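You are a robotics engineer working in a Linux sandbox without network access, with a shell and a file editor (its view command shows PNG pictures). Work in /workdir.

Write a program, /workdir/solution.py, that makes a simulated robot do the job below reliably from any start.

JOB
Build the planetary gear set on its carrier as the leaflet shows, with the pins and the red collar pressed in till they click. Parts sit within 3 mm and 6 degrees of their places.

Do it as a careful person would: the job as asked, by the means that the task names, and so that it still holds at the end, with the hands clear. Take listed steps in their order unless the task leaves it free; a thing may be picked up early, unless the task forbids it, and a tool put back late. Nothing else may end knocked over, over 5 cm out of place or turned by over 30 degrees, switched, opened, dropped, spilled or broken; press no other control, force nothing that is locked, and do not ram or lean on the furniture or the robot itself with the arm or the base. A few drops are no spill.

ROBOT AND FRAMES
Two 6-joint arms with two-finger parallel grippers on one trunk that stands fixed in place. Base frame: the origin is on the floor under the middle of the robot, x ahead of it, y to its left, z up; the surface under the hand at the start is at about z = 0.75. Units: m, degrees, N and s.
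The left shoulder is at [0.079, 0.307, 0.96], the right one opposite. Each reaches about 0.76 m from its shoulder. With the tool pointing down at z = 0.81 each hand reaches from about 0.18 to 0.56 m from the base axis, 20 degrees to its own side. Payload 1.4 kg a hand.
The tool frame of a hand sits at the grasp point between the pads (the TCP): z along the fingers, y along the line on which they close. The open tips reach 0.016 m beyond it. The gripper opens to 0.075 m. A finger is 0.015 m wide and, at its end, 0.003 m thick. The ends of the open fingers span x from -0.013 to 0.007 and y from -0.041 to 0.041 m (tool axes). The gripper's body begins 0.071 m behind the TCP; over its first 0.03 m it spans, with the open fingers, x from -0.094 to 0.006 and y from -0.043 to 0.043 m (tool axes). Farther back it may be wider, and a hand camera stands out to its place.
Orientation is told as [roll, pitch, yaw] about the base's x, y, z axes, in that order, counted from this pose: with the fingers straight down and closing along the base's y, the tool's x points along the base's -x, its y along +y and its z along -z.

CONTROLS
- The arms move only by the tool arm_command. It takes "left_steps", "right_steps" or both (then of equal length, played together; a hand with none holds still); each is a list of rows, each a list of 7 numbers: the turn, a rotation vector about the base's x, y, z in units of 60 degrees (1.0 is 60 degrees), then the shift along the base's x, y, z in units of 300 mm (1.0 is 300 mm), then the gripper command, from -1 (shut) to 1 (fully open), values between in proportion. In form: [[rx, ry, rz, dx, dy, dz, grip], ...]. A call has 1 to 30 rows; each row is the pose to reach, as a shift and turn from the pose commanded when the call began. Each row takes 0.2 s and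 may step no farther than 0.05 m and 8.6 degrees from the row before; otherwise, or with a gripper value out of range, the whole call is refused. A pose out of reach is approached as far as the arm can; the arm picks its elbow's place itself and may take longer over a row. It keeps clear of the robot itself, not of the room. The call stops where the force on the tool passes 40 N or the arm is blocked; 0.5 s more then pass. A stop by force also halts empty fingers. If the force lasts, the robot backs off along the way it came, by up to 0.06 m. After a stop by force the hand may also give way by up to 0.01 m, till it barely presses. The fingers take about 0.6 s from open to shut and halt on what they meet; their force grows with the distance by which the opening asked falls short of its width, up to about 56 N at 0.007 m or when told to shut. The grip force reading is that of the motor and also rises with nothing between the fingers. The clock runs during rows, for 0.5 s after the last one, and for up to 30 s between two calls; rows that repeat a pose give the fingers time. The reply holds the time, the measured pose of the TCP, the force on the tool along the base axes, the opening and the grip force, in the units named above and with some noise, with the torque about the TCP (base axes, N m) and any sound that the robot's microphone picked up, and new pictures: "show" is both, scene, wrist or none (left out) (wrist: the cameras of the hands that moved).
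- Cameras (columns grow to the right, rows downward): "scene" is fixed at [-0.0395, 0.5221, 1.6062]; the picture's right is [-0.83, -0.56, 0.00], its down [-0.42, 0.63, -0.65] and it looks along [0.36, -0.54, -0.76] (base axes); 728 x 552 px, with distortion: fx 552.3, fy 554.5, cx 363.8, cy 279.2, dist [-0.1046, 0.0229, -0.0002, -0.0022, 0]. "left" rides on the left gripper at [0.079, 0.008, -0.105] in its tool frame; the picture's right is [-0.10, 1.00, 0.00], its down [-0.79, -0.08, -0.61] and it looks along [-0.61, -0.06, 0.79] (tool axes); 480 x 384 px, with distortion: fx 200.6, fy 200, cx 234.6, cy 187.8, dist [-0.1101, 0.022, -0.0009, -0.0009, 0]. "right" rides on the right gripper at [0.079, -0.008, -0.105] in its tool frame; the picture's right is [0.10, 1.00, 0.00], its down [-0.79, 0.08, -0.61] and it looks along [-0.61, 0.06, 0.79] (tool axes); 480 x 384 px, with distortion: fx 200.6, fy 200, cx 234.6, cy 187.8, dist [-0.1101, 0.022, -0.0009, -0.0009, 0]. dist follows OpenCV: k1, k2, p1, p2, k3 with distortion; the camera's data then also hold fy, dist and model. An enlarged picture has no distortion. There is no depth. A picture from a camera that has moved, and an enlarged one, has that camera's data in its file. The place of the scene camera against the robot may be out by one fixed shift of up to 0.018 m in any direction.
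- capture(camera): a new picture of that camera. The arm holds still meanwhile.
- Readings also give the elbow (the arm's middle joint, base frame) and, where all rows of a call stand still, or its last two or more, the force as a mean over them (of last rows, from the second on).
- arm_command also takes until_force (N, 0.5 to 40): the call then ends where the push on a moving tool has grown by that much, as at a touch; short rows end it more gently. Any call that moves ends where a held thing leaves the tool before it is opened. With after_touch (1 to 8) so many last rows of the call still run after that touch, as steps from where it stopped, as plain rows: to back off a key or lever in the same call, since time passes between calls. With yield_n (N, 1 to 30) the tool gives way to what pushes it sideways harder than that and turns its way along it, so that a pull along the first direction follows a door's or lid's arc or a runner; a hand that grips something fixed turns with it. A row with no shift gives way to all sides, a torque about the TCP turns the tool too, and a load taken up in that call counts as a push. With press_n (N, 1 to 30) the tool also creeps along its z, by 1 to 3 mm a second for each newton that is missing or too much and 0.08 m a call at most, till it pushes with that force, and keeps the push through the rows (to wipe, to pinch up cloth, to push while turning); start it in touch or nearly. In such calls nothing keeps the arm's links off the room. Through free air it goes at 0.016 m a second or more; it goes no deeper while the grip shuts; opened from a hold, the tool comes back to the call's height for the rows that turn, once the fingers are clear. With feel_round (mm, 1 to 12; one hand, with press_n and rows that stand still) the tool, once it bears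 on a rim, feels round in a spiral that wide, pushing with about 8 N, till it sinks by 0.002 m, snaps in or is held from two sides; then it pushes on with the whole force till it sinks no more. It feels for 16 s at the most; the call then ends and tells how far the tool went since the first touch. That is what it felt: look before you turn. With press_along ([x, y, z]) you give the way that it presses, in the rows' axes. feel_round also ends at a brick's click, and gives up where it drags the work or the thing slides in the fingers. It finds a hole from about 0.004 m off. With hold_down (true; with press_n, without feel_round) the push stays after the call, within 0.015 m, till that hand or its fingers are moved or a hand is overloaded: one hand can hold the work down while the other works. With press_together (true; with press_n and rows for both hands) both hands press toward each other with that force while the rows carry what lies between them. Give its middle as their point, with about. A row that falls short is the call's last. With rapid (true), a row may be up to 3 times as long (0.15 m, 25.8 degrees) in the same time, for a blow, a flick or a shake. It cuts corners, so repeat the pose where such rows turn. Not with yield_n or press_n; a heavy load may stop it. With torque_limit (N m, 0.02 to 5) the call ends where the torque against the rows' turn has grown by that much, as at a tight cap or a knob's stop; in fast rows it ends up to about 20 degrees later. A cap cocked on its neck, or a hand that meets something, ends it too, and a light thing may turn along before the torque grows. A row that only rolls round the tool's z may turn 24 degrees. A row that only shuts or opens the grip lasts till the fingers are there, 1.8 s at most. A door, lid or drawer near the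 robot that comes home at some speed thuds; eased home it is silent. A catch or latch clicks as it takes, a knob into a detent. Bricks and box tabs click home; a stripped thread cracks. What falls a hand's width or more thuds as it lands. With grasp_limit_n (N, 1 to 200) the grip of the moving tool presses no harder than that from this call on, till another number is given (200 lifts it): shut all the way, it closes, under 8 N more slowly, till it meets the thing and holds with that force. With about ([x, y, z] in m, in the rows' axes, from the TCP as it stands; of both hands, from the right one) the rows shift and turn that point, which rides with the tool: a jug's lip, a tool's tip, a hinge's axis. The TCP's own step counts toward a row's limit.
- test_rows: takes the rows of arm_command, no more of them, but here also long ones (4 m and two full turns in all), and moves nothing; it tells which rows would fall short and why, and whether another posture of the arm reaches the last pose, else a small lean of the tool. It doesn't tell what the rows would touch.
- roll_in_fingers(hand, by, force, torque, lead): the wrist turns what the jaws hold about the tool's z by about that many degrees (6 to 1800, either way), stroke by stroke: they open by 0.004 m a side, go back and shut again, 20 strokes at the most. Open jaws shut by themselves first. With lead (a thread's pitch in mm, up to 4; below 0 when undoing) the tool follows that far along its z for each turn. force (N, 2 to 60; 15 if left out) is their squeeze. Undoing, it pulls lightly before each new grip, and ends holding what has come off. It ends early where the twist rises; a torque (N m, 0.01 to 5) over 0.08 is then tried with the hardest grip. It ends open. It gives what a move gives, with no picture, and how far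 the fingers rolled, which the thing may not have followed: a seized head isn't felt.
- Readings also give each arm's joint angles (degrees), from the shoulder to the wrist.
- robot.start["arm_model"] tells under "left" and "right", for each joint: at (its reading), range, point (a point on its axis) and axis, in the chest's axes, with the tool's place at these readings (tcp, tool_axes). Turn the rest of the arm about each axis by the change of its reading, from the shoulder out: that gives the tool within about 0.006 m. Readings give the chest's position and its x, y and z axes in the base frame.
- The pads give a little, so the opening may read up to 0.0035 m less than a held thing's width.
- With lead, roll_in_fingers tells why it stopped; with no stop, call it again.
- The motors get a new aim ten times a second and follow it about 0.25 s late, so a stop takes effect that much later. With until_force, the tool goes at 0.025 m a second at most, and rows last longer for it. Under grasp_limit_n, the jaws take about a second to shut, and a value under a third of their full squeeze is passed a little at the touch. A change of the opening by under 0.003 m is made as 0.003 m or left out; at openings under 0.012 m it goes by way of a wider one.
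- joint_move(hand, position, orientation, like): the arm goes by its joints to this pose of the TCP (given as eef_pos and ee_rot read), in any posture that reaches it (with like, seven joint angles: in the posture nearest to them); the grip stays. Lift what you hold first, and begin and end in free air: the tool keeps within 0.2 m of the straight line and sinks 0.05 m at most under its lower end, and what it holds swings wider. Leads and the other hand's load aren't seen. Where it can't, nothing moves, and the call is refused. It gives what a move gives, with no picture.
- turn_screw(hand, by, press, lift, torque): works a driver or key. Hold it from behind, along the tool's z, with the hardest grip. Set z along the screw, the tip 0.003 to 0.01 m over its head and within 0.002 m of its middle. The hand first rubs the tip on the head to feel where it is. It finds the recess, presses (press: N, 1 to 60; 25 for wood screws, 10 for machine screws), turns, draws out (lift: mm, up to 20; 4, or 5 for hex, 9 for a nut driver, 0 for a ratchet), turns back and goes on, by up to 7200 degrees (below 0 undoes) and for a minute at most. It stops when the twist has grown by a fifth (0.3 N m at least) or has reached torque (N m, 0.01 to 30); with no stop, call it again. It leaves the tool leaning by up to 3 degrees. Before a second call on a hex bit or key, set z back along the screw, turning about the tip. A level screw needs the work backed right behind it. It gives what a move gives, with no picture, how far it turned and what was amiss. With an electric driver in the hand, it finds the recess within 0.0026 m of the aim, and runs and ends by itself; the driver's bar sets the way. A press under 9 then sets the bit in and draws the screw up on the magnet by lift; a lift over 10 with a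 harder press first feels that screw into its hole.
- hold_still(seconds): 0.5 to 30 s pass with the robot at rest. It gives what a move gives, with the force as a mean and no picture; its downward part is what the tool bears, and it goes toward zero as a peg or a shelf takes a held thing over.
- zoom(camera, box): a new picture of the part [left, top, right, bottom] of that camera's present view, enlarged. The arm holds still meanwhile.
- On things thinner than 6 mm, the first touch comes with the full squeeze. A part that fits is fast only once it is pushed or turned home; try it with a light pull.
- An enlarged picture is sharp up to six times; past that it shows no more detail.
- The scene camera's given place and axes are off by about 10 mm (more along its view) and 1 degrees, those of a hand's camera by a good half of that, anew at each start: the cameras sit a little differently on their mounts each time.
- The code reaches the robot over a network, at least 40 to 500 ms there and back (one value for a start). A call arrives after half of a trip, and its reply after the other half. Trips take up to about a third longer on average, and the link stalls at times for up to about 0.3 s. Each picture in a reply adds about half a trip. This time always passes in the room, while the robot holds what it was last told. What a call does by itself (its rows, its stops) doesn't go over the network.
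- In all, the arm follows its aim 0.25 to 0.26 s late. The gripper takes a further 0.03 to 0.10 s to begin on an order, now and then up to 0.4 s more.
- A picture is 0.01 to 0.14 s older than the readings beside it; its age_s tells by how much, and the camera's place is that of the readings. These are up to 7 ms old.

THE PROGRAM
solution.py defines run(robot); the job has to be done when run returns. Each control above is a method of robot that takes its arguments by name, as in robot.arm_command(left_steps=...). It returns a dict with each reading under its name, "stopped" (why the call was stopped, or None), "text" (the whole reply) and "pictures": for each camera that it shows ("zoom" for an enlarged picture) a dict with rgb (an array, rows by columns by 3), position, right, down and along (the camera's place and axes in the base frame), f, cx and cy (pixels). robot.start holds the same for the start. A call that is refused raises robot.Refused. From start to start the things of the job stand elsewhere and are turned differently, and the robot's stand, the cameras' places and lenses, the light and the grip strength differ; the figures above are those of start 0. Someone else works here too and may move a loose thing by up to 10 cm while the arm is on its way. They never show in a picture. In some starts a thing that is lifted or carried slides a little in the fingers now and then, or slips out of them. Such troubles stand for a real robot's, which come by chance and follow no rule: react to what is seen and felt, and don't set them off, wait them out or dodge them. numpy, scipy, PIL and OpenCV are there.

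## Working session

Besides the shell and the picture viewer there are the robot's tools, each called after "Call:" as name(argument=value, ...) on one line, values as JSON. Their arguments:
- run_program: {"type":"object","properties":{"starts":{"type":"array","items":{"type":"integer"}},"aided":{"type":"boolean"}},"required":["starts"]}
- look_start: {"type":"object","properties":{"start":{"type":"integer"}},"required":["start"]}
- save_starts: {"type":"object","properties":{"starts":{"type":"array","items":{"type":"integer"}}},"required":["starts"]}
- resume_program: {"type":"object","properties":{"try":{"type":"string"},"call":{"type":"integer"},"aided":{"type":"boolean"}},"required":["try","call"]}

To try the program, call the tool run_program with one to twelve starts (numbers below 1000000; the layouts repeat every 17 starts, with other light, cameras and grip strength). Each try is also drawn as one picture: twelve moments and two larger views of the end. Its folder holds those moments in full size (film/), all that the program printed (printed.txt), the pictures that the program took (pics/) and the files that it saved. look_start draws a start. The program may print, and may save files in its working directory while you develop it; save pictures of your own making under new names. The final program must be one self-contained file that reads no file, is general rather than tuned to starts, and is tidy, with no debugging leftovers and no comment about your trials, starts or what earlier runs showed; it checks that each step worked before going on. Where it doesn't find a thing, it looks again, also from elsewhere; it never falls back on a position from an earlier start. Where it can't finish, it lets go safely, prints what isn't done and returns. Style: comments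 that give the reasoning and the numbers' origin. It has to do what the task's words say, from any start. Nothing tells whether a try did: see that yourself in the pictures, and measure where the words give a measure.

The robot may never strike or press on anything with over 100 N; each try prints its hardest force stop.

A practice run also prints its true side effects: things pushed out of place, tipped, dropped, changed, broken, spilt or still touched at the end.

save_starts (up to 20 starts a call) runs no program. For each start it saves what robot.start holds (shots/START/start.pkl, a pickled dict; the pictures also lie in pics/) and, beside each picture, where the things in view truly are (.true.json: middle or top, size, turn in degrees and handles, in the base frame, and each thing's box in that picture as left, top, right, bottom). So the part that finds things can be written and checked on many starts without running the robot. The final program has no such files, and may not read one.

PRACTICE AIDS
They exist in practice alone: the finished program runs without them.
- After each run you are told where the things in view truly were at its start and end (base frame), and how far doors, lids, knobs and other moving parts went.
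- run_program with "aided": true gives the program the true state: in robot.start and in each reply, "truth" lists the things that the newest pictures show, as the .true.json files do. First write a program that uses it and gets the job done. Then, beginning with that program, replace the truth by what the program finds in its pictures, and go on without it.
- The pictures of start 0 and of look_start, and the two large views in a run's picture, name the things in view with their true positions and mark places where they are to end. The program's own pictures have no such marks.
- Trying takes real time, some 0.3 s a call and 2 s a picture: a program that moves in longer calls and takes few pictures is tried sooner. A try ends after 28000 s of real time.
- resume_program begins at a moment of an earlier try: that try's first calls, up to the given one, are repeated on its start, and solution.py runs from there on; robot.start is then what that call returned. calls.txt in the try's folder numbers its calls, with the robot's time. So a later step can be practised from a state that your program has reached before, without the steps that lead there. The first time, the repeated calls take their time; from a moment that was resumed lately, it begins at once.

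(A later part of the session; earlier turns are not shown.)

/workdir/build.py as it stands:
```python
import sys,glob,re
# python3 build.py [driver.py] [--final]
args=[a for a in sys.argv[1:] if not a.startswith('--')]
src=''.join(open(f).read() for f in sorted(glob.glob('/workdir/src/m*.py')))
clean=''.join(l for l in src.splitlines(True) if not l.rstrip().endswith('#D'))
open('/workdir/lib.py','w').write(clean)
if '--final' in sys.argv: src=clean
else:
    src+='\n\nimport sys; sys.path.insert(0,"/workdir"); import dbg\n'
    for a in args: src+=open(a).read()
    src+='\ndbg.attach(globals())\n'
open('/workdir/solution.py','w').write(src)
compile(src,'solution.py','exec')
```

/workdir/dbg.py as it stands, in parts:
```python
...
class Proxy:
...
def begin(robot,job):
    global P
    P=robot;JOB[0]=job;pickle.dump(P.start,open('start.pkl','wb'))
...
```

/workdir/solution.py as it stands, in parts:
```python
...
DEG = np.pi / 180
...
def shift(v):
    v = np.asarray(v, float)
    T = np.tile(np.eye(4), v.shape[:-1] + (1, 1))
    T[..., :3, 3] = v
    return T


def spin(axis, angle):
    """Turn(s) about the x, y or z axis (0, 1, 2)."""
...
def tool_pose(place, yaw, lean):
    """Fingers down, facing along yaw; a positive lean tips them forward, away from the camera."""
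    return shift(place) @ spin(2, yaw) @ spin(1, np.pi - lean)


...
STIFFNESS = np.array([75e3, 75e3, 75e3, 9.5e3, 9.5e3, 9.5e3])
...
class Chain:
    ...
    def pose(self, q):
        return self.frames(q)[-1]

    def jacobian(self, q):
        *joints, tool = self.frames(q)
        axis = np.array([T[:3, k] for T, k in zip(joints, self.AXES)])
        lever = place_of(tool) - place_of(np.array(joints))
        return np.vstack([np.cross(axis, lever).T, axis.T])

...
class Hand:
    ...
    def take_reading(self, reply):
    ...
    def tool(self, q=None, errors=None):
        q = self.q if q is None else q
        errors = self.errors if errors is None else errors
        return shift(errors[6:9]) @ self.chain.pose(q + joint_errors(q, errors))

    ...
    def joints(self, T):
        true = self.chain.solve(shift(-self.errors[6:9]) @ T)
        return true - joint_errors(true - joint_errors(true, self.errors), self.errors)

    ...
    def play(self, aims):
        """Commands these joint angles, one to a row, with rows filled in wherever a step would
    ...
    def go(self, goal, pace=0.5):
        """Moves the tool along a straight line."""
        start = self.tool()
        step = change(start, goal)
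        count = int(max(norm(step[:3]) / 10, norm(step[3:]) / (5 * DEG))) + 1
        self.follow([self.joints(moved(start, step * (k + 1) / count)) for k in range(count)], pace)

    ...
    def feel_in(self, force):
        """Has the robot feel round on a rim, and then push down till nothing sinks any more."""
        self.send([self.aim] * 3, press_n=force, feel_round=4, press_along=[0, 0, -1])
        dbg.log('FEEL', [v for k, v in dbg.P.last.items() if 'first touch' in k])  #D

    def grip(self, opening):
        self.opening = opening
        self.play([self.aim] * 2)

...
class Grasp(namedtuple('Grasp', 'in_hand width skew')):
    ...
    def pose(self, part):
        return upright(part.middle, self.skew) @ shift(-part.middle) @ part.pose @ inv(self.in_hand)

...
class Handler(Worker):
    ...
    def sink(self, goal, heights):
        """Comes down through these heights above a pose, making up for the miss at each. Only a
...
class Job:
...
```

```bash
cd /workdir && cat src/m3_vision.py src/m4_parts.py; cat ed.py
```

```text
# -------------------------------------------------------------------- vision
#
# A thing is known by its edges. Each row of an edge table holds a point, the edge's direction
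# there, the way from its inner to its outer side, and the mix of red, green and blue in which the
# inner side is the brighter one (all zero where that depends on the background).

LIGHT = np.array([1, 1, 1]) / 3
WARM = np.array([0.7, 0.3, -1.0])           # brass and yellow against steel
RED = np.array([1.0, -0.8, -0.2])
EITHER = np.zeros(3)


def project(lens, seen):
    """Pixels of points given in the camera's axes."""
    depth = np.maximum(seen[..., 2], 1.0)
    x, y = seen[..., 0] / depth, seen[..., 1] / depth
    if lens.get('dist') is not None:
        k1, k2, p1, p2, k3 = lens['dist']
        r = np.minimum(x * x + y * y, 4)    # the polynomial means nothing outside the picture
        gain = 1 + r * (k1 + r * (k2 + r * k3))
        x, y = (x * gain + 2 * p1 * x * y + p2 * (r + 2 * x * x),
                y * gain + p1 * (r + 2 * y * y) + 2 * p2 * x * y)
    return np.stack([lens['f'] * x + lens['cx'], lens.get('fy', lens['f']) * y + lens['cy']], -1)


class View:
    """A picture of a hand's camera. Its pose follows that hand's present calibration."""

    def __init__(self, picture, hand, target):
        self.lens, self.hand, self.target = picture, hand, target
        self.q, self.gap = hand.q.copy(), hand.gap
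        self.rgb = cv2.GaussianBlur(picture['rgb'].astype(np.float32), (0, 0), 0.7)
        self.refresh()

    def refresh(self):
        self.tool = self.hand.tool(self.q)
        self.pose = self.hand.camera(self.q)
        self.eye, self.to_camera = place_of(self.pose), inv(self.pose)

    def pixels(self, points):
        return project(self.lens, apply(self.to_camera, points))

    def inside(self, pixels, border=3):
        size = np.array(self.rgb.shape[1::-1])
        return ((pixels >= border) & (pixels < size - border)).all(-1)

    def behind_fingers(self, points, margin=1.0):
        """Which points a finger hides. Each is a wedge, bounded by five planes in tool axes."""
        points, eye = apply(inv(self.tool), points), place_of(self.hand.mount())
        hidden = False
        for side in (-1, 1):
            normals = np.array([X, Z, [-1, 0, 1.1], -side * Y, [0, side, 0.28]])
            offsets = np.array([6.5, 16, 24, -self.gap / 2, self.gap / 2 + 7.5]) + margin
            slack, rate = offsets - points @ normals.T, (eye - points) @ normals.T
            hit = slack / np.where(abs(rate) < 1e-9, 1e-9, rate)
            enter = np.where(rate < 0, hit, 0).max(-1).clip(0)
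            hidden = hidden | (enter < np.where(rate >= 0, hit, 1).min(-1).clip(max=1))
        return hidden

    def sample(self, pixels):
        grid = pixels.astype(np.float32).reshape(len(pixels), -1, 2)
        colours = cv2.remap(self.rgb, grid, None, cv2.INTER_LINEAR, borderMode=cv2.BORDER_REPLICATE)
        return colours.reshape(pixels.shape[:-1] + (3,))


def edge_rows(points, along, outward, colour):
    return np.hstack([np.broadcast_to(part, points.shape)
                      for part in (points, along, outward, colour)])


def arc(radius, z, count, colour, centre=(0, 0), span=(0, 2 * np.pi)):
    angle = span[0] + (np.arange(count) + 0.5) / count * (span[1] - span[0])
    return edge_rows(radius * heading(angle) + [centre[0], centre[1], z],
                     heading(angle + np.pi / 2), heading(angle), colour)


def segment(a, b, count, outward, colour):
    a, b = np.array(a, float), np.array(b, float)
    share = (np.arange(count)[:, None] + 0.5) / count
    return edge_rows(a + share * (b - a), unit(b - a), outward, colour)


def flanks(radius, low, high, count, eye, colour):
    """The two outlines of a cylinder round the z axis."""
    bearing = np.arctan2(eye[1], eye[0])
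    half = np.arccos(min(1, radius / max(norm(eye[:2]), 1e-6)))
    count = int(count * norm(unit(eye)[:2]) + 0.5)
    return np.vstack([segment(radius * out + low * Z, radius * out + high * Z, count, out, colour)
                      for out in heading(bearing + np.array([-half, half]))])


def bore(radius, top, chamfer, count, eye, centre=(0, 0)):
    """The dark mouth of a bore: the foot of its chamfer where that shows, else the rim."""
    foot = arc(radius, top - chamfer, count, -LIGHT, centre)
    shows = ((Z - foot[:, 6:9]) * (eye - foot[:, :3])).sum(1) > 0
    return np.where(shows[:, None], foot, arc(radius + chamfer, top, count, -LIGHT, centre))


def silhouette(profile, count, eye, colour):
    """Outline of a turned, convex body; profile lists its (radius, z) corners from the bottom up.
    A corner is on the outline where one face beside it is turned to the eye and the other not."""
    faces = unit(np.diff([(0, profile[0][1]), *profile, (0, profile[-1][1])], axis=0))
    parts = []
    for k, (radius, z) in enumerate(profile):
        rim = arc(radius, z, count, colour)
        below, above = (rim[:, 6:9] * dz - Z * dr for dr, dz in faces[k:k + 2])
        ray = eye - rim[:, :3]
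        rim[:, 6:9] = unit(below + above)
        parts.append(rim[(below * ray).sum(1) * (above * ray).sum(1) < 0])
        if k and profile[k - 1][0] == radius:
            low = profile[k - 1][1]
            parts.append(flanks(radius, low, z, int((z - low) / 2), eye, colour))
    return np.vstack(parts)


def behind_cylinder(points, eye, radius, low, high):
    """Which points a cylinder round the z axis hides from the eye."""
    ray = eye - points
    ends = np.sort((np.array([low, high]) - points[..., 2:]) / (ray[..., 2:] + 1e-9)).clip(0, 1)
    nearest = -(points * ray)[..., :2].sum(-1) / (norm(ray[..., :2]) ** 2 + 1e-9)
    nearest = nearest.clip(ends[..., 0], ends[..., 1])[..., None]
    return (ends[..., 1] > ends[..., 0]) & (norm((points + nearest * ray)[..., :2]) < radius)


def trace(view, edges, pose, reach):
    """Looks across each edge for the nearest clear step in the picture.
    Gives the pixels found, the edges' normals there and the steps' strength from 0 to 1."""
    pixel = view.pixels(apply(pose, edges[:, :3]))
    along = unit(view.pixels(apply(pose, edges[:, :3] + 0.1 * edges[:, 3:6])) - pixel)
    outward = view.pixels(apply(pose, edges[:, :3] + 0.1 * edges[:, 6:9])) - pixel
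    normal = along[:, ::-1] * [1, -1]
    normal *= np.where((normal * outward).sum(1) < 0, -1, 1)[:, None]
    offsets = np.arange(-reach - 1, reach + 1.01, 0.5)
    across = pixel[:, None] + offsets[:, None] * normal[:, None]
    profile = sum(view.sample(across + k * along[:, None]) for k in (-1, 0, 1)) / 3
    steps, offsets = profile[:, :-2] - profile[:, 2:], offsets[1:-1]
    step = np.where(edges[:, 9:].any(1)[:, None], (steps * edges[:, None, 9:]).sum(2),
                    norm(steps) / np.sqrt(3))
    peak = (step[:, 1:-1] >= step[:, :-2]) & (step[:, 1:-1] > step[:, 2:])
    merit = peak * np.sqrt(step[:, 1:-1].clip(0)) * np.exp(-(offsets[1:-1] / reach) ** 2 / 1.3)
    best, row = merit.argmax(1) + 1, np.arange(len(edges))
    a, b, c = step[row, best - 1], step[row, best], step[row, best + 1]
    offset = offsets[best] + 0.25 * (a - c) / np.minimum(a - 2 * b + c, -1e-6)
    # Steps under 2 grey levels a pixel are grain; from 10 on they count in full.
    strength = np.where(merit.max(1) > 0, ((b - 2) / 8).clip(0, 1), 0)
    return pixel + offset[:, None] * normal, normal, strength


class Fit:
    """A pose found in a picture. support is the share of the visible edges that agree with it."""

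    def __init__(self, view, pose, edges, agree):
        self.view, self.pose, self.edges, self.agree = view, pose, edges, agree
        self.seen = view.to_camera @ pose   # which a later calibration leaves unchanged
        self.support = agree.sum() / max(len(agree), 12)


def belief_of(shifts, turns, frame=np.eye(4)):
    """Weights of a pose that may be off by these mm and degrees along and about a frame's axes."""
    doubt = np.r_[np.ones(3) * shifts, np.ones(3) * turns * DEG]
    axes = np.kron(np.eye(2), frame[:3, :3]) / doubt
    return axes @ axes.T


def refine(view, outline, pose, belief, prior=None, reaches=(6, 4, 3, 2, 2)):
    """Moves a pose until the edges that outline(pose) gives lie on the picture's, while belief
    draws it to the prior pose. Blur and glare shift all edges of one colour in or out by some
    tenths of a millimetre, so that swell is fitted too."""
    prior, swell = pose if prior is None else prior, np.zeros(3)
    belief = block_diag(belief, np.eye(3) / 0.25 ** 2)
    detail = view.lens['f'] / norm(place_of(pose) - view.eye)          # pixels to a millimetre
    for reach in np.rint(np.array(reaches) * max(1, detail / 3)):
        plain = outline(pose)
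        if len(plain) < 6:
            return Fit(view, pose, plain, np.zeros(len(plain)))
        kind = np.eye(3)[np.rint(plain[:, 9:].sum(1)).astype(int)]
        edges = plain.copy()
        for step in range(3):
            edges[:, :3] = plain[:, :3] + (kind @ swell)[:, None] * plain[:, 6:9]
            if step == 0:
                found, normal, strength = trace(view, edges, pose, reach)
            points = apply(pose, edges[:, :3])
            pixel = view.pixels(points)
            miss = ((found - pixel) * normal).sum(1)
            slope = np.stack([((view.pixels(points + 0.01 * e) - pixel) * normal).sum(1) / 0.01
                              for e in (X, Y, Z)], 1)
            outward = (slope @ pose[:3, :3] * edges[:, 6:9]).sum(1)
            slope = np.c_[slope, np.cross(points - place_of(pose), slope), kind * outward[:, None]]
            # Neighbouring points err alike, so each counts as good to one pixel only.
            weighted = slope.T * strength / (1 + (miss / (0.3 * reach)) ** 2)
            pull = weighted @ miss + belief @ np.r_[change(pose, prior), -swell]
            update = np.linalg.solve(weighted @ slope + belief, pull)
            pose, swell = moved(pose, update[:6]), swell + update[6:]
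        agree = strength * (abs(miss) < max(1, 0.35 * detail))
    return Fit(view, pose, edges, agree)


def search(view, outline, poses, reach, level=False, count=1):
    """Slides the edges of each pose up to reach across the picture, in a level plane or in one
    that faces the camera. Gives the best places as (score from 0 to 1, pose)."""
    tables = [outline(pose) for pose in poses]
    if min(map(len, tables)) < 6:
        return []
    middle = apply(poses[0], tables[0][:, :3]).mean(0)
    normal = Z if level else unit(view.eye - middle)
    first = X if level else unit(np.cross(view.pose[:3, 1], normal))
    axes = np.array([first, np.cross(normal, first)])
    cell = max(0.4, reach / 190)

    def flatten(points):
        ray = points - view.eye
        onto = view.eye + ray * ((middle - view.eye) @ normal / (ray @ normal))[:, None]
        return (onto - middle) @ axes.T / cell

    half = int(max(abs(flatten(apply(T, E[:, :3]))).max() for T, E in zip(poses, tables))) + 2
    span = int(reach / cell)
    ticks = np.arange(-span - half, span + half + 1) * cell
    pixels = view.pixels(middle + np.stack(np.meshgrid(ticks, ticks), -1) @ axes)
    patch = cv2.GaussianBlur(view.sample(pixels), (0, 0), 1.3)
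    seen = view.inside(pixels)[..., None]
    fields, scores = {}, []
    for pose, edges in zip(poses, tables):
        spot = flatten(apply(pose, edges[:, :3]))
        across = unit(flatten(apply(pose, edges[:, :3] + 0.1 * edges[:, 3:6])) - spot)[:, ::-1]
        across *= [1, -1]
        outward = flatten(apply(pose, edges[:, :3] + 0.1 * edges[:, 6:9])) - spot
        across *= -np.sign((across * outward).sum(1))[:, None]
        score = 0
        for colour in np.unique(edges[:, 9:], axis=0):
            signed, rows = colour.any(), (edges[:, 9:] == colour).all(1)
            if tuple(colour) not in fields:
                grey = patch @ (colour if signed else LIGHT).astype(np.float32)
                slope = np.dstack([cv2.Sobel(grey, -1, 1, 0), cv2.Sobel(grey, -1, 0, 1)])
                slope *= seen / (norm(slope)[..., None] + 16)   # strong and faint edges count alike
                fields[tuple(colour)] = slope if signed else doubled(slope)
            kernel = np.zeros((2 * half + 1, 2 * half + 1, 2), np.float32)
            column, row = (spot[rows].round().astype(int) + half).T
            np.add.at(kernel, (row, column), across[rows] if signed else doubled(across[rows]))
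            score = score + cv2.matchTemplate(fields[tuple(colour)], kernel, cv2.TM_CCORR)
        scores.append(score / len(edges))
    best, which, found = np.max(scores, 0), np.argmax(scores, 0), []
    for _ in range(count):
        row, column = np.unravel_index(best.argmax(), best.shape)
        offset = (np.array([column, row]) - span) * cell @ axes
        found.append((best[row, column], shift(offset) @ poses[which[row, column]]))
        cv2.circle(best, (int(column), int(row)), int(min(reach / 4, 12) / cell), -1.0, -1)
    return found


def doubled(v):
    """Vectors at twice their angle, which makes opposite slopes the same."""
    x, y = v[..., 0], v[..., 1]
    return np.stack([x * x - y * y, 2 * x * y], -1) / (norm(v)[..., None] + 1e-6)


# --------------------------------------------------------------------- parts
#
# Sizes are those of the set, measured in enlarged pictures. The gears have module 2.5, with 12,
# 16 and 40 teeth. A part's frame has z along its axis and its origin in the lower face; that of
# the carrier lies in the top of the disc.

DISC = 32.0                                 # top of the carrier's disc above the bench
ORBIT = 35.0                                # from the post to each pin: half of 2.5 * (12 + 16)
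HOLES = ORBIT * heading(np.arange(4) * np.pi / 2)


class Shape:
    """A kind of part.

    edges(eye, up) gives its edge table, solids the cylinders (radius, from z, to z) that enclose
    it, and teeth their number with the radius and height of a circle that runs over their ends.
    hold tells what width the fingers close on, how far their pads stay short of the part's axis,
    and how far their tips stay above its lower face. weight is in N, reckoned for steel.
    """

    def __init__(self, name, edges, solids, hold=(0, 0, 0), weight=0, teeth=None, hollow=0):
        self.name, self.edges, self.solids = name, edges, solids
        self.hold, self.weight, self.teeth, self.hollow = hold, weight, teeth, hollow
        self.radius, self.height = solids[0][0], solids[-1][2]
        self.size = max(self.radius, self.height / 2)

    def seen_from(self, eye, pose):
        return self.edges(apply(inv(pose), eye), pose[2, :3])


def carrier_edges(eye, up):
    notch, parts = 4.47 * DEG, []
    for angle in np.arange(16) * np.pi / 8:
        land = (angle + notch + 0.01, angle + np.pi / 8 - notch - 0.01)
        parts += [arc(63.6, 0, 5, LIGHT, span=land),
                  arc(60, 0, 3, LIGHT, span=(angle - notch + 0.015, angle + notch - 0.015))]
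        for side in (-1, 1):
            out = heading(angle + side * notch)
            parts.append(segment(60.6 * out, 63 * out, 2, side * np.cross(out, Z), LIGHT))
    flat = np.vstack(parts + [arc(7, 0, 20, -LIGHT, hole) for hole in HOLES])
    return np.vstack([flat[~behind_cylinder(flat[:, :3], eye, 9, 0.5, 36)],
                      arc(4.8, 35.1, 24, LIGHT), flanks(8, 3, 22, 10, eye, EITHER),
                      flanks(6, 28, 33, 3, eye, EITHER)])


def pin_edges(eye, up):
    """The light comes from above: it shows a standing pin's end, and a lying pin's upper side."""
    profile = [(5, 0), (6, 1), (6, 34.5), (4.5, 36)]
    socket = arc(2, 36, 12 * (unit(eye - 36 * Z)[2] > 0.5), -LIGHT)
    if abs(up[2]) > 0.7:
        face = arc(*profile[-1 if up[2] > 0 else 0], 24, LIGHT)
        edges = silhouette(profile, 24, eye, EITHER)
        return np.vstack([edges[abs(edges[:, 2] - face[0, 2]) > 0.1], face, socket])
    sides = flanks(6, 2, 34, 12, eye, LIGHT)
    edges = [sides[sides[:, 6:9] @ up > -0.85], socket]     # the underside is lost in its shadow
    for (radius, z), out in zip(profile, (-Z, -Z, Z, Z)):
        facing = unit(eye - z * Z) @ out
        # The rim of an end shows until the chamfer hides it; that of the chamfer shows as a step
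        # only from along the pin.
        if facing > -0.5 if radius < 6 else abs(facing) > 0.75 or facing <= -0.5:
            rim = arc(radius, z, 32, LIGHT)
            rim = rim[(rim[:, 6:9] @ up > 0.2) & (rim[:, 6:9] @ unit(eye * [1, 1, 0]) > 0.2)]
            beyond = unit(out - 0.7 * np.sign(facing) * rim[:, 6:9])
            edges.append(edge_rows(rim[:, :3], rim[:, 3:6], beyond, LIGHT))
    return np.vstack(edges)


def socket_end(view, pose):
    """Which end of a pin has the socket that the leaflet shows on top: 1 for the upper end of this
    pose, -1 for the other, 0 if this view doesn't tell. The plain end varies in grey by under 3 %,
    the other by over 9 %, except from straight ahead, where the socket's wall doesn't show."""
    facing = unit(view.eye - apply(pose, 18 * Z)) @ pose[:3, 2]
    face = np.vstack([arc(radius, 36 * (facing > 0), 16, LIGHT) for radius in (0.8, 1.5, 2.6)])
    grey = np.log(view.sample(view.pixels(apply(pose, face[:, :3]))).mean(-1) + 20)
    dbg.log('socket', facing, grey.std())  #D
    plain = grey.std() < 0.04 and abs(facing) < 0.95
    return np.sign(facing) * (abs(facing) > 0.5) * (-1 if plain else grey.std() > 0.08)


def bearing_edges(eye, up):
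    return np.vstack([arc(16.5, 4, 48, LIGHT), bore(8.3, 4, 0.4, 28, eye)])


def sun_edges(eye, up):
    root = arc(17.1, 16.5, 48, LIGHT)
    return np.vstack([root[~behind_cylinder(root[:, :3], eye, 13, 17, 22)],
                      arc(9.9, 22, 32, WARM), arc(8.15, 22, 32, -LIGHT)])


def pinion_edges(eye, up):
    return np.vstack([arc(11.9, 20, 48, LIGHT), arc(8.2, 20, 32, WARM), bore(6.15, 20, 1, 32, eye)])


def ring_edges(eye, up):
    return np.vstack([arc(58.7, 20, 100, EITHER), arc(53, 20, 100, -LIGHT)])


def star_edges(eye, up):
    parts = [arc(13.6, 5, 32, -LIGHT)]
    for k, hole in enumerate(HOLES):
        angle = k * np.pi / 2
        parts += [arc(6.6, 5, 16, -LIGHT, hole),
                  arc(11, 5, 14, LIGHT, hole, (angle - np.pi / 2, angle + np.pi / 2))]
    return np.vstack(parts)


def collar_edges(eye, up):
    edges = silhouette([(16.6, 0), (18.1, 1.5), (18.1, 10.5), (16.6, 12)], 56, eye, RED)
    if unit(eye)[2] < 0.8:                  # seen this flat, the top glares white
        edges[edges[:, 2] > 10.4, 9:] = EITHER
    return edges


CARRIER = Shape('carrier', carrier_edges, [(64, -DISC, 0), (8, 0, 26), (6, 26, 35)])
PIN = Shape('pin', pin_edges, [(6, 0, 36)], (12, 1.5, 16), 0.3)
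BEARING = Shape('bearing', bearing_edges, [(16.5, 0, 4)], (33, 0, -1.5), 0.2)
SUN = Shape('centre gear', sun_edges, [(22, 0, 16.5), (12.4, 16.5, 22)], (43, 4, 4), 1.4,
            teeth=(16, 18.7, 16.2))
PINION = Shape('pinion', pinion_edges, [(16.5, 0, 20)], (32, 4, 7), 0.8, teeth=(12, 13.5, 19.5))
RING = Shape('ring gear', ring_edges, [(59, 0, 20)], (13, 10, 6), 4.6,
             teeth=(40, 51.5, 19.5), hollow=47.5)
STAR = Shape('star plate', star_edges, [(46, 0, 5)], (42.5, 0, 0.3), 1.0)
COLLAR = Shape('collar', collar_edges, [(18, 0, 12)], (36, 2, 2), 0.3)


class Part:
    def __init__(self, shape, pose):
        self.shape, self.pose = shape, pose
        self.seat = None                    # its place on the carrier, once it is in it
        self.studied_by = None              # the side whose camera has had a close look at it
        self.doubts = 0                     # close looks in a row that left something open
        self.moves = 0                      # how often it has been put down on the bench
        self.failures = []                  # tool poses in which a grasp has failed
        self.barred = []                    # tool poses in which the robot is in its own way

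    @property
    def middle(self):
        return apply(self.pose, self.shape.height / 2 * Z)

    @property
    def stands(self):
        return self.pose[2, 2] > 0.8

    @property
    def lies(self):
        return abs(self.pose[2, 2]) < 0.6

    def flipped(self):
        return self.pose @ shift(self.shape.height * Z) @ spin(0, np.pi)

    def rims(self):
        """For each solid, points round its two ends."""
        return [apply(self.pose, np.vstack([arc(radius, z, 24, EITHER)[:, :3] for z in ends]))
                for radius, *ends in self.shape.solids]

    def hides(self, points, eye):
        back = inv(self.pose)
        points, eye = apply(back, points), apply(back, eye)
        hidden = np.any([behind_cylinder(points, eye, radius + 0.6, low + 0.5, high - 0.5)
                         for radius, low, high in self.shape.solids], 0)
        ray = eye - points
        shares = ((np.array([0, self.shape.height]) - points[:, 2:]) / ray[:, 2:]).clip(0)
        crossings = points[:, None] + shares[..., None] * ray[:, None]
        return hidden & (norm(crossings[..., :2]).max(1) >= self.shape.hollow)


def finger_edges(gap):
    """The outline of the fingertips as the hand's own camera sees it, in tool axes."""
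    parts = []
    for side in (-1, 1):
        corners = np.array([(4.7, 6.4, -4), (4.7, 3.2, 14), (4.7, 2.1, 16), (4.7, 0.5, 16),
                            (3.2, 0, 16), (-5, 0, 16), (-8.3, 0, 14), (-19, 0, 2)])
        corners[:, 1] = side * (corners[:, 1] + gap / 2 + 0.4)
        parts += [segment(a, b, count, out, EITHER) for a, b, count, out in
                  zip(corners[::2], corners[1::2], (10, 3, 8, 10), (side * Y, Z, Z, unit(Z - X)))]
    return np.vstack(parts)


def hand_hull(opening, camera):
    """Points on the outside of a hand, in tool axes: fingers, body, wrist and camera."""
    depth = np.r_[16:-9:-6, -16:-72:-11]
    stations = [-71, -39, -24, -4, 16]
    back = np.interp(depth, stations, [-94, -75, -50, -26, -6])
    thick = np.interp(depth, stations, [20, 20, 14, 7, 3])
    points = [(x, side * (opening / 2 + y), z)
              for z, x_back, y_out in zip(depth, back, thick)
              for x in np.linspace(x_back, 6, int((6 - x_back) / (7 if z > -9 else 14)) + 2)
              for y in (0, y_out * (1 if x > -30 else 0.4)) for side in (-1, 1)]
    points += [(x, y, z) for x in np.linspace(-94, 6, 6) for y in np.linspace(-48, 48, 6)
               for z in (-71, -101)]
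    points += [(-44 + 45 * np.cos(a), 45 * np.sin(a), z)
               for a in np.arange(8) * np.pi / 4 for z in (-135, -175, -215, -255)]
    cube = np.stack(np.meshgrid(*[[-14, 0, 14]] * 3), -1).reshape(-1, 3)
    return np.vstack([points, apply(camera, cube - 8 * Z)])
def sub(f,a,b):
    import glob
    f=glob.glob('/workdir/src/%s*'%f)[0];s=open(f).read();assert s.count(a)==1,(f,s.count(a),a);open(f,'w').write(s.replace(a,b))
def between(f,a,b,new):
    import glob
    f=glob.glob('/workdir/src/%s*'%f)[0];s=open(f).read();i=s.index(a);j=s.index(b,i+1) if b else len(s);open(f,'w').write(s[:i]+new+s[j:])
```

```bash
cd /workdir && python3 build.py && for r in runs/032_start*; do echo "== $r"; grep -E "INSERT|FEEL|miss |reached" $r/log.txt | awk '{ $1=""; print }' | cut -c1-150 | grep -B2 -A1 FEEL | grep -v "^--" | head -40; done 2>&1 | head -150
```

```text
== runs/032_start0
 reached 29.26 entry 28 lowest -2.00
 miss [-0.2 -1.7 30.0] [-0.5 -0.1 -4.9] planet pinion [410.0 -50.0 820.0] yaw 62.0 tilt 1
 FEEL [[-0.0002, -0.0007, -0.0001]]
 miss [0.5 -3.6 30.1] [-2.2 -2.4 -10.1] planet pinion [410.0 -51.0 820.0] yaw 61.0 tilt 4
 reached 29.48 entry 28 lowest -2.00
 miss [2.5 -0.5 29.9] [0.3 -0.6 0.1] planet pinion [452.0 -80.0 820.0] yaw 123.0 tilt 1
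 FEEL [[0.0004, -0.0003, -0.0004]]
 miss [5.6 0.6 30.3] [3.3 -5.2 -0.4] planet pinion [454.0 -79.0 821.0] yaw 123.0 tilt 6
 reached 28.36 entry 28 lowest -2.00
 miss [5.6 0.9 29.6] [0.6 -1.3 -0.2] planet pinion [454.0 -79.0 820.0] yaw 123.0 tilt 1
 FEEL [[0.0002, -0.0001, -0.0002]]
 miss [7.4 1.8 30.0] [2.7 -4.4 -0.8] planet pinion [455.0 -78.0 821.0] yaw 123.0 tilt 5
 reached 28.31 entry 28 lowest -2.00
 miss [4.9 0.7 29.1] [0.7 -1.0 0.6] planet pinion [453.0 -79.0 820.0] yaw 124.0 tilt 1
 FEEL [[0.0004, -0.0003, -0.0003]]
 miss [7.6 1.2 29.8] [2.7 -5.4 0.0] planet pinion [454.0 -79.0 821.0] yaw 123.0 tilt 5
 reached 26.04 entry 28 lowest -1.80
 miss [0.3 0.3 26.9] [-0.2 -0.7 -0.2] planet pinion [447.0 -79.0 818.0] yaw 123.0 tilt 1
 FEEL [[-0.0018, -0.0002, -0.0259]]
 miss [-1.7 0.1 0.9] [-0.1 -0.7 -0.2] planet pinion [445.0 -79.0 792.0] yaw 123.0 tilt 1
 reached 4.87 entry 7 lowest 0.00
 miss [0.1 0.4 5.3] [-0.8 -0.2 -0.1] star plate [410.0 -80.0 810.0] yaw 0.0 tilt 1
 FEEL [[0.0004, -0.0005, -0.0007]]
 miss [0.9 -0.6 -1.0] [0.3 0.4 -0.3] star plate [411.0 -81.0 805.0] yaw 0.0 tilt 0
== runs/032_start12
 reached 28.12 entry 28 lowest -2.00
 miss [0.2 -0.6 28.8] [-0.2 -0.0 -0.0] planet pinion [511.0 53.0 820.0] yaw 121.0 tilt 0
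 FEEL [[0.0002, 0.0027, -0.0278]]
 miss [0.2 1.6 1.3] [-1.2 0.1 -0.5] planet pinion [511.0 55.0 792.0] yaw 120.0 tilt 0
 reached 27.72 entry 28 lowest 3.82
 miss [2.0 -2.5 28.4] [-0.9 -0.3 0.1] planet pinion [513.0 -22.0 820.0] yaw -130.0 tilt 1
 FEEL [[-0.0005, -0.0013, -0.0001]]
 miss [1.0 -5.1 29.3] [-5.8 -2.6 -2.1] planet pinion [513.0 -24.0 821.0] yaw -133.0 tilt 5
 reached 27.67 entry 28 lowest 0.22
 miss [2.8 -2.5 28.7] [-1.7 -0.9 0.2] planet pinion [512.0 -22.0 820.0] yaw -123.0 tilt 1
 FEEL [[-0.0005, -0.0009, -0.0001]]
 miss [3.3 -4.8 29.4] [-5.5 -4.7 -2.3] planet pinion [512.0 -24.0 821.0] yaw -125.0 tilt 6
 reached 26.88 entry 28 lowest -2.00
 miss [0.4 -0.3 27.1] [-0.0 -0.3 0.5] planet pinion [547.0 20.0 818.0] yaw -28.0 tilt 0
 FEEL [[-0.0026, 0.0, -0.0263]]
 miss [-1.7 -0.3 0.8] [-0.1 -1.2 0.3] planet pinion [545.0 20.0 792.0] yaw -28.0 tilt 1
 reached 27.69 entry 28 lowest -2.00
 miss [1.4 -1.3 28.0] [-0.1 -0.6 -0.2] planet pinion [511.0 -17.0 820.0] yaw 92.0 tilt 1
 FEEL [[-0.003, 0.0016, -0.0215]]
 miss [-0.6 -0.0 6.8] [-1.1 -2.3 0.0] planet pinion [509.0 -15.0 798.0] yaw 93.0 tilt 2
 FEEL [[0.0003, -0.0001, -0.0001]]
 miss [0.1 0.2 1.2] [-1.1 -2.3 1.3] pinion pin [510.0 -15.0 792.0] yaw 56.0 tilt 2
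 reached 5.25 entry 7 lowest 0.00
 miss [0.3 0.7 5.8] [-0.0 -0.3 0.4] star plate [511.0 20.0 811.0] yaw -91.0 tilt 0
 FEEL [[-0.0003, 0.0, -0.0062]]
 miss [0.4 -0.0 -0.7] [0.1 0.0 0.3] star plate [511.0 20.0 805.0] yaw -90.0 tilt 0
== runs/032_start19
 reached 24.69 entry 35 lowest 5.84
 miss [0.7 -0.2 25.2] [-0.8 -0.4 0.3] needle thrust bearing [460.0 -81.0 809.0] yaw -87.0 tilt 0
 FEEL [[-0.0011, 0.0009, -0.0235]]
 miss [-0.3 0.9 1.9] [-0.4 -2.1 0.9] planet carrier [460.0 -80.0 786.0] yaw -89.0 tilt 0
 reached 26.39 entry 28 lowest -2.00
 miss [1.0 -1.2 26.8] [0.1 -0.2 -1.9] planet pinion [461.0 -114.0 818.0] yaw -119.0 tilt 0
 FEEL [[-0.0005, -0.0003, -0.0254]]
 miss [0.4 -1.6 1.3] [-0.0 0.1 -1.9] planet pinion [460.0 -114.0 792.0] yaw -119.0 tilt 1
== runs/032_start20
 reached 23.71 entry 35 lowest 1.80
 miss [1.3 0.6 23.9] [0.3 -0.3 -0.1] needle thrust bearing [610.0 20.0 808.0] yaw 32.0 tilt 0
 FEEL [[-0.0011, 0.0024, 0.0017]]
 miss [1.1 3.2 -1.6] [-6.2 -6.7 -3.2] planet carrier [610.0 20.0 786.0] yaw -90.0 tilt 0
 reached 27.50 entry 28 lowest -2.00
 miss [4.7 -1.1 28.7] [-0.4 -1.4 0.1] planet pinion [579.0 20.0 821.0] yaw 2.0 tilt 1
 FEEL [[0.0003, -0.0001, -0.0005]]
 miss [6.7 -1.5 28.9] [-1.3 -5.0 0.9] planet pinion [581.0 19.0 821.0] yaw 3.0 tilt 5
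 reached 25.49 entry 28 lowest -2.00
 miss [2.1 -1.5 26.3] [-0.7 -0.9 -0.3] planet pinion [577.0 19.0 818.0] yaw 1.0 tilt 1
 FEEL [[0.0001, -0.0001, -0.0066]]
 miss [2.2 -1.2 19.7] [0.2 -1.0 -0.3] planet pinion [577.0 19.0 812.0] yaw 2.0 tilt 1
 FEEL [[0.0008, -0.0004, -0.0002]]
 miss [3.3 -1.4 19.6] [0.6 -1.4 -0.5] planet pinion [578.0 19.0 811.0] yaw 1.0 tilt 1
 reached 19.27 entry 28 lowest -2.00
 miss [2.5 -1.0 19.8] [0.0 -0.8 0.1] planet pinion [577.0 20.0 812.0] yaw 2.0 tilt 0
 FEEL [[0.0007, -0.0003, 0.0]]
 miss [3.2 -1.2 19.7] [0.1 -0.6 0.3] planet pinion [578.0 19.0 812.0] yaw 2.0 tilt 0
 reached 28.06 entry 28 lowest -2.00
 miss [3.8 2.2 28.9] [0.7 -1.1 0.2] planet pinion [615.0 -10.0 821.0] yaw -58.0 tilt 2
 FEEL [[0.001, -0.0007, -0.0003]]
 miss [5.0 5.8 26.6] [3.5 -5.7 1.0] planet pinion [617.0 -10.0 822.0] yaw -58.0 tilt 8
 reached 28.39 entry 28 lowest -2.00
 miss [6.1 0.4 29.1] [0.5 -1.9 0.0] planet pinion [616.0 -13.0 821.0] yaw -60.0 tilt 2
 FEEL [[0.0002, -0.0006, -0.0006]]
 miss [6.2 0.8 25.9] [4.3 -5.4 1.5] planet pinion [617.0 -12.0 822.0] yaw -57.0 tilt 8
 FEEL [[-0.0001, -0.0003, 0.0001]]
 miss [7.1 -1.3 26.0] [3.8 -5.6 0.8] planet pinion [617.0 -12.0 822.0] yaw -58.0 tilt 8
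 reached 28.04 entry 28 lowest 4.67
 miss [4.7 5.1 29.1] [1.4 -1.5 0.8] planet pinion [615.0 -8.0 821.0] yaw -59.0 tilt 2
 FEEL [[0.0017, -0.001, 0.0]]
 miss [6.7 8.4 27.3] [4.3 -7.8 -1.1] planet pinion [619.0 -8.0 822.0] yaw -60.0 tilt 10
 reached 28.13 entry 28 lowest -2.00
 miss [1.5 0.0 28.9] [0.8 -1.1 -0.0] planet pinion [612.0 -12.0 820.0] yaw -60.0 tilt 1
 FEEL [[-0.0012, -0.0007, -0.0008]]
 miss [0.6 1.1 25.8] [4.8 -6.7 1.2] planet pinion [612.0 -12.0 821.0] yaw -57.0 tilt 9
 FEEL [[-0.0001, -0.0006, -0.0001]]
 miss [0.1 1.2 26.1] [4.9 -6.4 1.2] planet pinion [612.0 -12.0 821.0] yaw -58.0 tilt 9
 reached 28.84 entry 28 lowest -2.00
 miss [3.3 -1.2 29.8] [-0.3 -0.9 -0.4] planet pinion [615.0 51.0 821.0] yaw -150.0 tilt 1
== runs/032_start22
 reached 19.11 entry 31 lowest 10.94
 miss [0.3 0.5 20.2] [0.3 -0.4 0.6] centre gear [561.0 71.0 817.0] yaw -23.0 tilt 2
 FEEL [[-0.0006, -0.001, -0.0129]]
 miss [-0.3 -0.1 7.7] [2.0 -1.6 1.1] centre gear [560.0 70.0 805.0] yaw -23.0 tilt 3
== runs/032_start28
== runs/032_start3
== runs/032_start32
 reached 24.39 entry 35 lowest 5.02
 miss [0.2 -0.3 24.7] [-0.4 -0.5 0.1] needle thrust bearing [511.0 69.0 808.0] yaw -46.0 tilt 0
 FEEL [[-0.0001, 0.0005, -0.0205]]
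 miss [0.3 0.3 4.2] [-0.3 -2.0 0.4] needle thrust bearing [511.0 70.0 788.0] yaw -46.0 tilt 0
 reached 27.31 entry 28 lowest -2.00
 miss [-0.2 -0.1 27.5] [0.0 -0.2 0.2] planet pinion [510.0 104.0 819.0] yaw 180.0 tilt 1
 FEEL [[0.0001, -0.0004, -0.0001]]
 miss [0.1 0.5 0.6] [-0.2 0.2 0.3] planet pinion [511.0 105.0 792.0] yaw 180.0 tilt 0
== runs/032_start7
 reached 25.26 entry 28 lowest -1.87
 miss [1.3 -1.3 26.5] [-0.6 -0.6 -0.2] planet pinion [562.0 -46.0 818.0] yaw 28.0 tilt 1
 FEEL [[0.0001, -0.0002, 0.0]]
 miss [0.4 -0.4 0.8] [-1.0 -0.6 1.1] planet pinion [561.0 -45.0 792.0] yaw 29.0 tilt 0
 reached 27.80 entry 28 lowest -2.00
 miss [2.1 0.5 28.8] [0.9 -0.6 -0.1] planet pinion [562.0 -112.0 820.0] yaw -64.0 tilt 1
 FEEL [[0.0003, -0.0002, -0.0004]]
 miss [3.2 1.8 29.1] [4.4 -2.6 0.0] planet pinion [563.0 -111.0 821.0] yaw -63.0 tilt 5
 reached 27.70 entry 28 lowest -2.00
 miss [1.3 1.0 28.5] [0.8 -0.7 -0.1] planet pinion [561.0 -112.0 820.0] yaw -64.0 tilt 1
 FEEL [[0.0001, -0.0005, -0.0003]]
 miss [2.6 2.2 29.2] [4.8 -4.0 0.6] planet pinion [562.0 -111.0 821.0] yaw -63.0 tilt 6
 reached 27.42 entry 28 lowest -2.00
 miss [1.8 2.7 28.6] [1.1 -0.5 -0.0] planet pinion [562.0 -110.0 820.0] yaw -63.0 tilt 1
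 FEEL [[0.0001, -0.0002, -0.0002]]
 miss [3.1 3.7 29.1] [3.9 -3.1 -0.1] planet pinion [563.0 -110.0 821.0] yaw -63.0 tilt 5
 reached 28.22 entry 28 lowest -2.00
 miss [3.4 -3.7 28.7] [-1.1 -1.5 0.3] planet pinion [598.0 -86.0 821.0] yaw -62.0 tilt 2
 FEEL [[0.0007, 0.0014, -0.0001]]
 miss [6.6 -3.8 29.4] [-5.1 -6.7 2.4] planet pinion [600.0 -85.0 822.0] yaw -60.0 tilt 8
 reached 25.25 entry 28 lowest -2.00
 miss [2.6 -1.2 26.7] [-0.1 -1.3 0.4] planet pinion [597.0 -82.0 819.0] yaw -63.0 tilt 1
 FEEL [[-0.0003, 0.0003, -0.0084]]
 miss [2.2 -0.8 18.2] [0.1 -1.4 0.6] planet pinion [597.0 -82.0 810.0] yaw -63.0 tilt 1
 FEEL [[-0.0011, 0.001, -0.0056]]
 miss [1.6 0.0 12.8] [-0.3 -3.0 0.4] planet pinion [596.0 -81.0 805.0] yaw -63.0 tilt 1
 FEEL [[-0.0004, 0.0002, -0.0118]]
 miss [0.9 0.6 0.4] [0.3 -2.9 0.7] planet pinion [596.0 -80.0 792.0] yaw -63.0 tilt 1
 reached 4.54 entry 7 lowest 0.00
 miss [-0.2 -0.9 4.8] [0.1 0.2 0.4] star plate [560.0 -80.0 810.0] yaw 0.0 tilt 1
 FEEL [[-0.0001, -0.0002, -0.0002]]
```

```bash
cd /workdir && cat dbg.py | head -120; cat st.py; ls runs | tail -5; cat runs/034*/printed.txt | head -60
```

```text
import pickle,numpy as np,cv2,time,glob,os,re,traceback
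G={};P=None;LAST=None
def fmt(a):
    if isinstance(a,np.ndarray): return '['+' '.join('%.1f'%x for x in a.ravel())+']'
    if isinstance(a,(float,np.floating)): return '%.2f'%a
    return str(a)
def log(*a):
    with open('log.txt','a') as f: f.write('%4d '%(P.n if P else 0)+' '.join(map(fmt,a))+'\n')
def d6(A,B):
    c=G['change'](A,B);c[3:]*=57.3;return c
def tp(T):
    return np.r_[T[:3,3],np.degrees(np.arctan2(-T[0,1],T[1,1])),np.degrees(np.arcsin(-T[2,0])),np.degrees(np.arcsin(T[2,1]))]
class Proxy:
    def __init__(s,robot): s.r=robot;s.n=0;s.start=robot.start;s.Refused=robot.Refused;s.last=robot.start;s.truth=None;s.ln=None
    def __getattr__(s,name):
        f=getattr(s.r,name)
        def call(**k):
            s.n+=1;r=f(**k)
            if 'time_s' in r: s.last=r;s.ln=s.n
            if r.get('truth'): s.truth=r['truth']
            if r.get('stopped'): log('STOPPED',re.sub(r'stopped in row|; the commanded.*','',r['stopped']))
            for l in r.get('text','').split('\n'):
                if re.search('sound|click|thud|heard|left the|short|slip',l,re.I): log('TEXT',l[:200])
            return r
        return call
def truth(near,r=30):
    if not P.truth: return ''
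    t=min(P.truth,key=lambda t:np.linalg.norm(np.array(t['centre'])*1000-near))
    return '%s %s yaw %s tilt %s'%(t['name'],fmt(np.array(t['centre'])*1000),t.get('yaw'),t.get('tilt'))
def show(tag,view,*fits):
    s=1.5;im=cv2.resize(view.lens['rgb'][...,::-1],None,fx=s,fy=s,interpolation=cv2.INTER_CUBIC)
    for f in fits:
        if f is None or not len(f.edges): continue
        for a,u in zip(f.agree,(view.pixels(G['apply'](f.pose,f.edges[:,:3]))+.5)*s-.5):
            if abs(u).max()<1e4: cv2.circle(im,(int(u[0]*16),int(u[1]*16)),17,(0,255,0) if a>.3 else (0,0,255),-1,cv2.LINE_AA,4)
    if not os.path.exists('maps.pkl') and JOB[0].carrier: pickle.dump(state(JOB[0]),open('maps.pkl','wb'))
    cv2.putText(im,'%d %s'%(P.n,tag),(4,22),0,.8,(0,255,255),2);os.makedirs('d',exist_ok=True)
    cv2.imwrite('d/%04d_%s.jpg'%(P.n,tag.replace(' ','_')),im,[cv2.IMWRITE_JPEG_QUALITY,90])
    pickle.dump((view.hand.side,view.q,view.gap,view.lens,view.target,{**state(JOB[0],False),'truth':P.truth}),open('d/%04d.pkl'%P.n,'wb'))
JOB=[None]
HK=('errors','q','aim','lead','opening','gap','in_hand')
def state(job,maps=True):
    b=job.bench;parts=[{**vars(p),'shape':p.shape.name} for p in b.parts]
    return dict(parts=parts,maps={k:getattr(b,k) for k in('clutter','bare','paper','seen')} if maps else {},
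        hands=[{**{k:np.copy(v) if isinstance(v,np.ndarray) else v for k,v in vars(h).items() if k not in('robot','chain','bench','lens','held')},'held':b.parts.index(h.held) if h.held in b.parts else None} for h in job.hands])
def restore(job,S,G):
    sh={v.name:v for v in G.values() if isinstance(v,G['Shape'])};b=job.bench;b.parts=[]
    for d in S['parts']:
        p=G['Part'](sh[d['shape']],d['pose']);vars(p).update({k:v for k,v in d.items() if k!='shape'});b.parts.append(p)
    vars(b).update(S['maps'])
    for h,d in zip(job.hands,S['hands']):
        vars(h).update(d);h.held=None if d['held'] is None else b.parts[d['held']]
        if h.held is None: h.in_hand=np.eye(4)
    job.carrier=b.parts[0] if b.parts else None
def key(r): return '%.1f'%r['time_s']
def check(tag):
    if P.ln!=P.n or tag!='survey': return
    pickle.dump(dict(n=P.n,start=P.start,**state(JOB[0])),open('ck_%04d_t%s_%s.pkl'%(P.n,key(P.last),tag.replace(' ','_')),'wb'));log('CHECKPOINT',tag,key(P.last))
def begin(robot,job):
    global P
    P=robot;JOB[0]=job;pickle.dump(P.start,open('start.pkl','wb'))
def surveyed():
    job=JOB[0]
    log('found',[len(job.bench.of_kind(s)) for s in G['SET']],job.carrier.pose[:3,3])
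    for h in job.hands: log(h.errors*np.r_[[57.3]*6,[1]*6,[57.3]*3,1,1,1])
    pickle.dump(dict(n=P.n,start=P.start,**state(job)),open('ck_survey.pkl','wb'))
def attach(g): G.update(g)
def rec(*a):
    with open('rec.pkl','ab') as f: pickle.dump((P.n,)+a,f)
def skip(name): return os.path.exists('/workdir/skip') and name in open('/workdir/skip').read().split(',')
CR=[]
def creep(hand,pic):
    rd=G['read_pose'](P.last,hand.side) if hand.side+'_eef_pos' in P.last else None
    if rd is not None:
        with open('creep.txt','a') as f: f.write('%d %s %s\n'%(P.n,hand.side,' '.join('%.3f'%v for v in np.r_[rd[:3].ravel(),pic[:3].ravel()])))
import sys,glob,re
# per insertion summary
for f in sorted(glob.glob('runs/%s*/log.txt'%sys.argv[1])):
    out=[];cur=None
    for l in open(f):
        w=l.split()
        if len(w)<2: continue
        if w[1]=='CARRY': carry=re.findall(r'-?\d+\.\d+',l)
        if w[1]=='INSERT':
            cur=[w[0],w[2][:4],'y%.0f l%.0f'%(float(carry[4]),float(carry[5]))];out.append(cur)
        elif cur is not None:
            if w[1]=='push' and 'True' in l: cur.append('SNAP%s'%w[2])
            elif w[1]=='FEEL': cur.append('feel')
            elif w[1]=='miss':
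                m=re.findall(r'-?\d+\.\d+',l);cur.append('(%s %s %s|%s)'%(m[0],m[1],m[2],l.split()[-1]))
            elif w[1]=='TROUBLE': cur.append('!'+' '.join(w[3:7]));cur=None
            elif w[1] in('PICK','options'): cur=None
    print(f.split('/')[1])
    for c in out:
        if len(sys.argv)<3 or re.search(sys.argv[2],c[1]): print('  ',' '.join(c))
032_start32
032_start7
032_start9
033_start3
034_start3
```

```bash
cd /workdir && cat runs/034_start3/printed.txt | head -50; sed -n 1,114p src/m1_geometry.py | grep -n "def \|^[A-Z]" 
```

```text
3:Lengths are millimetres and angles radians, except where the robot is spoken to.
4:A pose is a 4 x 4 matrix in the base frame.
15:DEG = np.pi / 180
16:X, Y, Z = np.eye(3)
17:TABLE = 750.0                               # height of the bench, from the task
30:def norm(v):
34:def unit(v):
38:def wrap(angle, period=2 * np.pi):
42:def heading(angle):
47:def shift(v):
54:def spin(axis, angle):
64:def twist(v):
71:def untwist(T):
75:def inv(T):
79:def place_of(T):
83:def yaw_of(T):
87:def tilt_of(T):
91:def apply(T, points):
96:def upright(place, yaw=0.0):
100:def tool_pose(place, yaw, lean):
105:def change(A, B):
110:def moved(T, step):
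```

```bash
cd /workdir && python3 build.py && cat >> solution.py <<'EOF'


def run(robot):
    robot = dbg.Proxy(robot)
    job = Job(robot)
    dbg.begin(robot, job)
    h = job.hands[0]
    np.set_printoptions(precision=1, suppress=True)
    def rep(tag):
        L = dbg.P.last
        F = np.r_[L['left_ft_force'], np.array(L['left_torque']) * 1000]
        est = h.chain.pose(h.q - h.chain.jacobian(h.q).T @ F / STIFFNESS)
        print(tag, 't', L['time_s'], 'q-aim', dbg.d6(h.chain.pose(h.aim), h.chain.pose(h.q)), 'F', F, 'est-aim', dbg.d6(h.chain.pose(h.aim), est), 'z', h.tool()[2,3].round(1), L['stopped'])
    def absolute(q):
        T = h.chain.pose(q)
        R = T[:3, :3] @ spin(1, np.pi)[:3, :3].T
        rpy = np.degrees([np.arctan2(R[2, 1], R[2, 2]), -np.arcsin(R[2, 0]), np.arctan2(R[1, 0], R[0, 0])])
        r = robot.joint_move(hand='left', position=(T[:3, 3] / 1000).tolist(), orientation=rpy.tolist(), like=dbg.P.last['left_joint angles'])
        h.take_reading(r); h.aim = q.copy()
        print(r['text'][:300].replace('\n', ' | '))
    h.grip(0)
    for place, lean in (([330, 480, 800], 20), ([620, 420, 800], 35)):
        P = tool_pose(place, 10 * DEG, lean * DEG)
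        h.go(shift(100 * Z) @ P, 1); h.go(P); rep('free')
        absolute(h.aim); rep('abs same')
        h.go(shift(20 * Z) @ P); rep('up20'); h.go(P); rep('down')
        h.sink(P, np.arange(-4, -60, -4)); rep('touch')
        h.feel_in(5); rep('feel')
        h.play([h.aim] * 2); rep('still')
        h.feel_in(5); rep('feel')
        h.lead = np.zeros(6)
        h.go(shift(20 * Z) @ P); rep('up')
        h.go(P); rep('back')
        absolute(h.joints(shift(20 * Z) @ P)); rep('abs up')
        h.go(P); rep('down')
        h.sink(P, np.arange(-4, -60, -4)); rep('touch')
        h.feel_in(5); rep('feel')
        absolute(h.q); rep('abs here')
        absolute(h.joints(shift(20 * Z) @ P)); rep('abs up')
        h.lead = np.zeros(6)
        h.go(shift(100 * Z) @ P, 1); rep('high')
EOF
```

```text
(no output)
```

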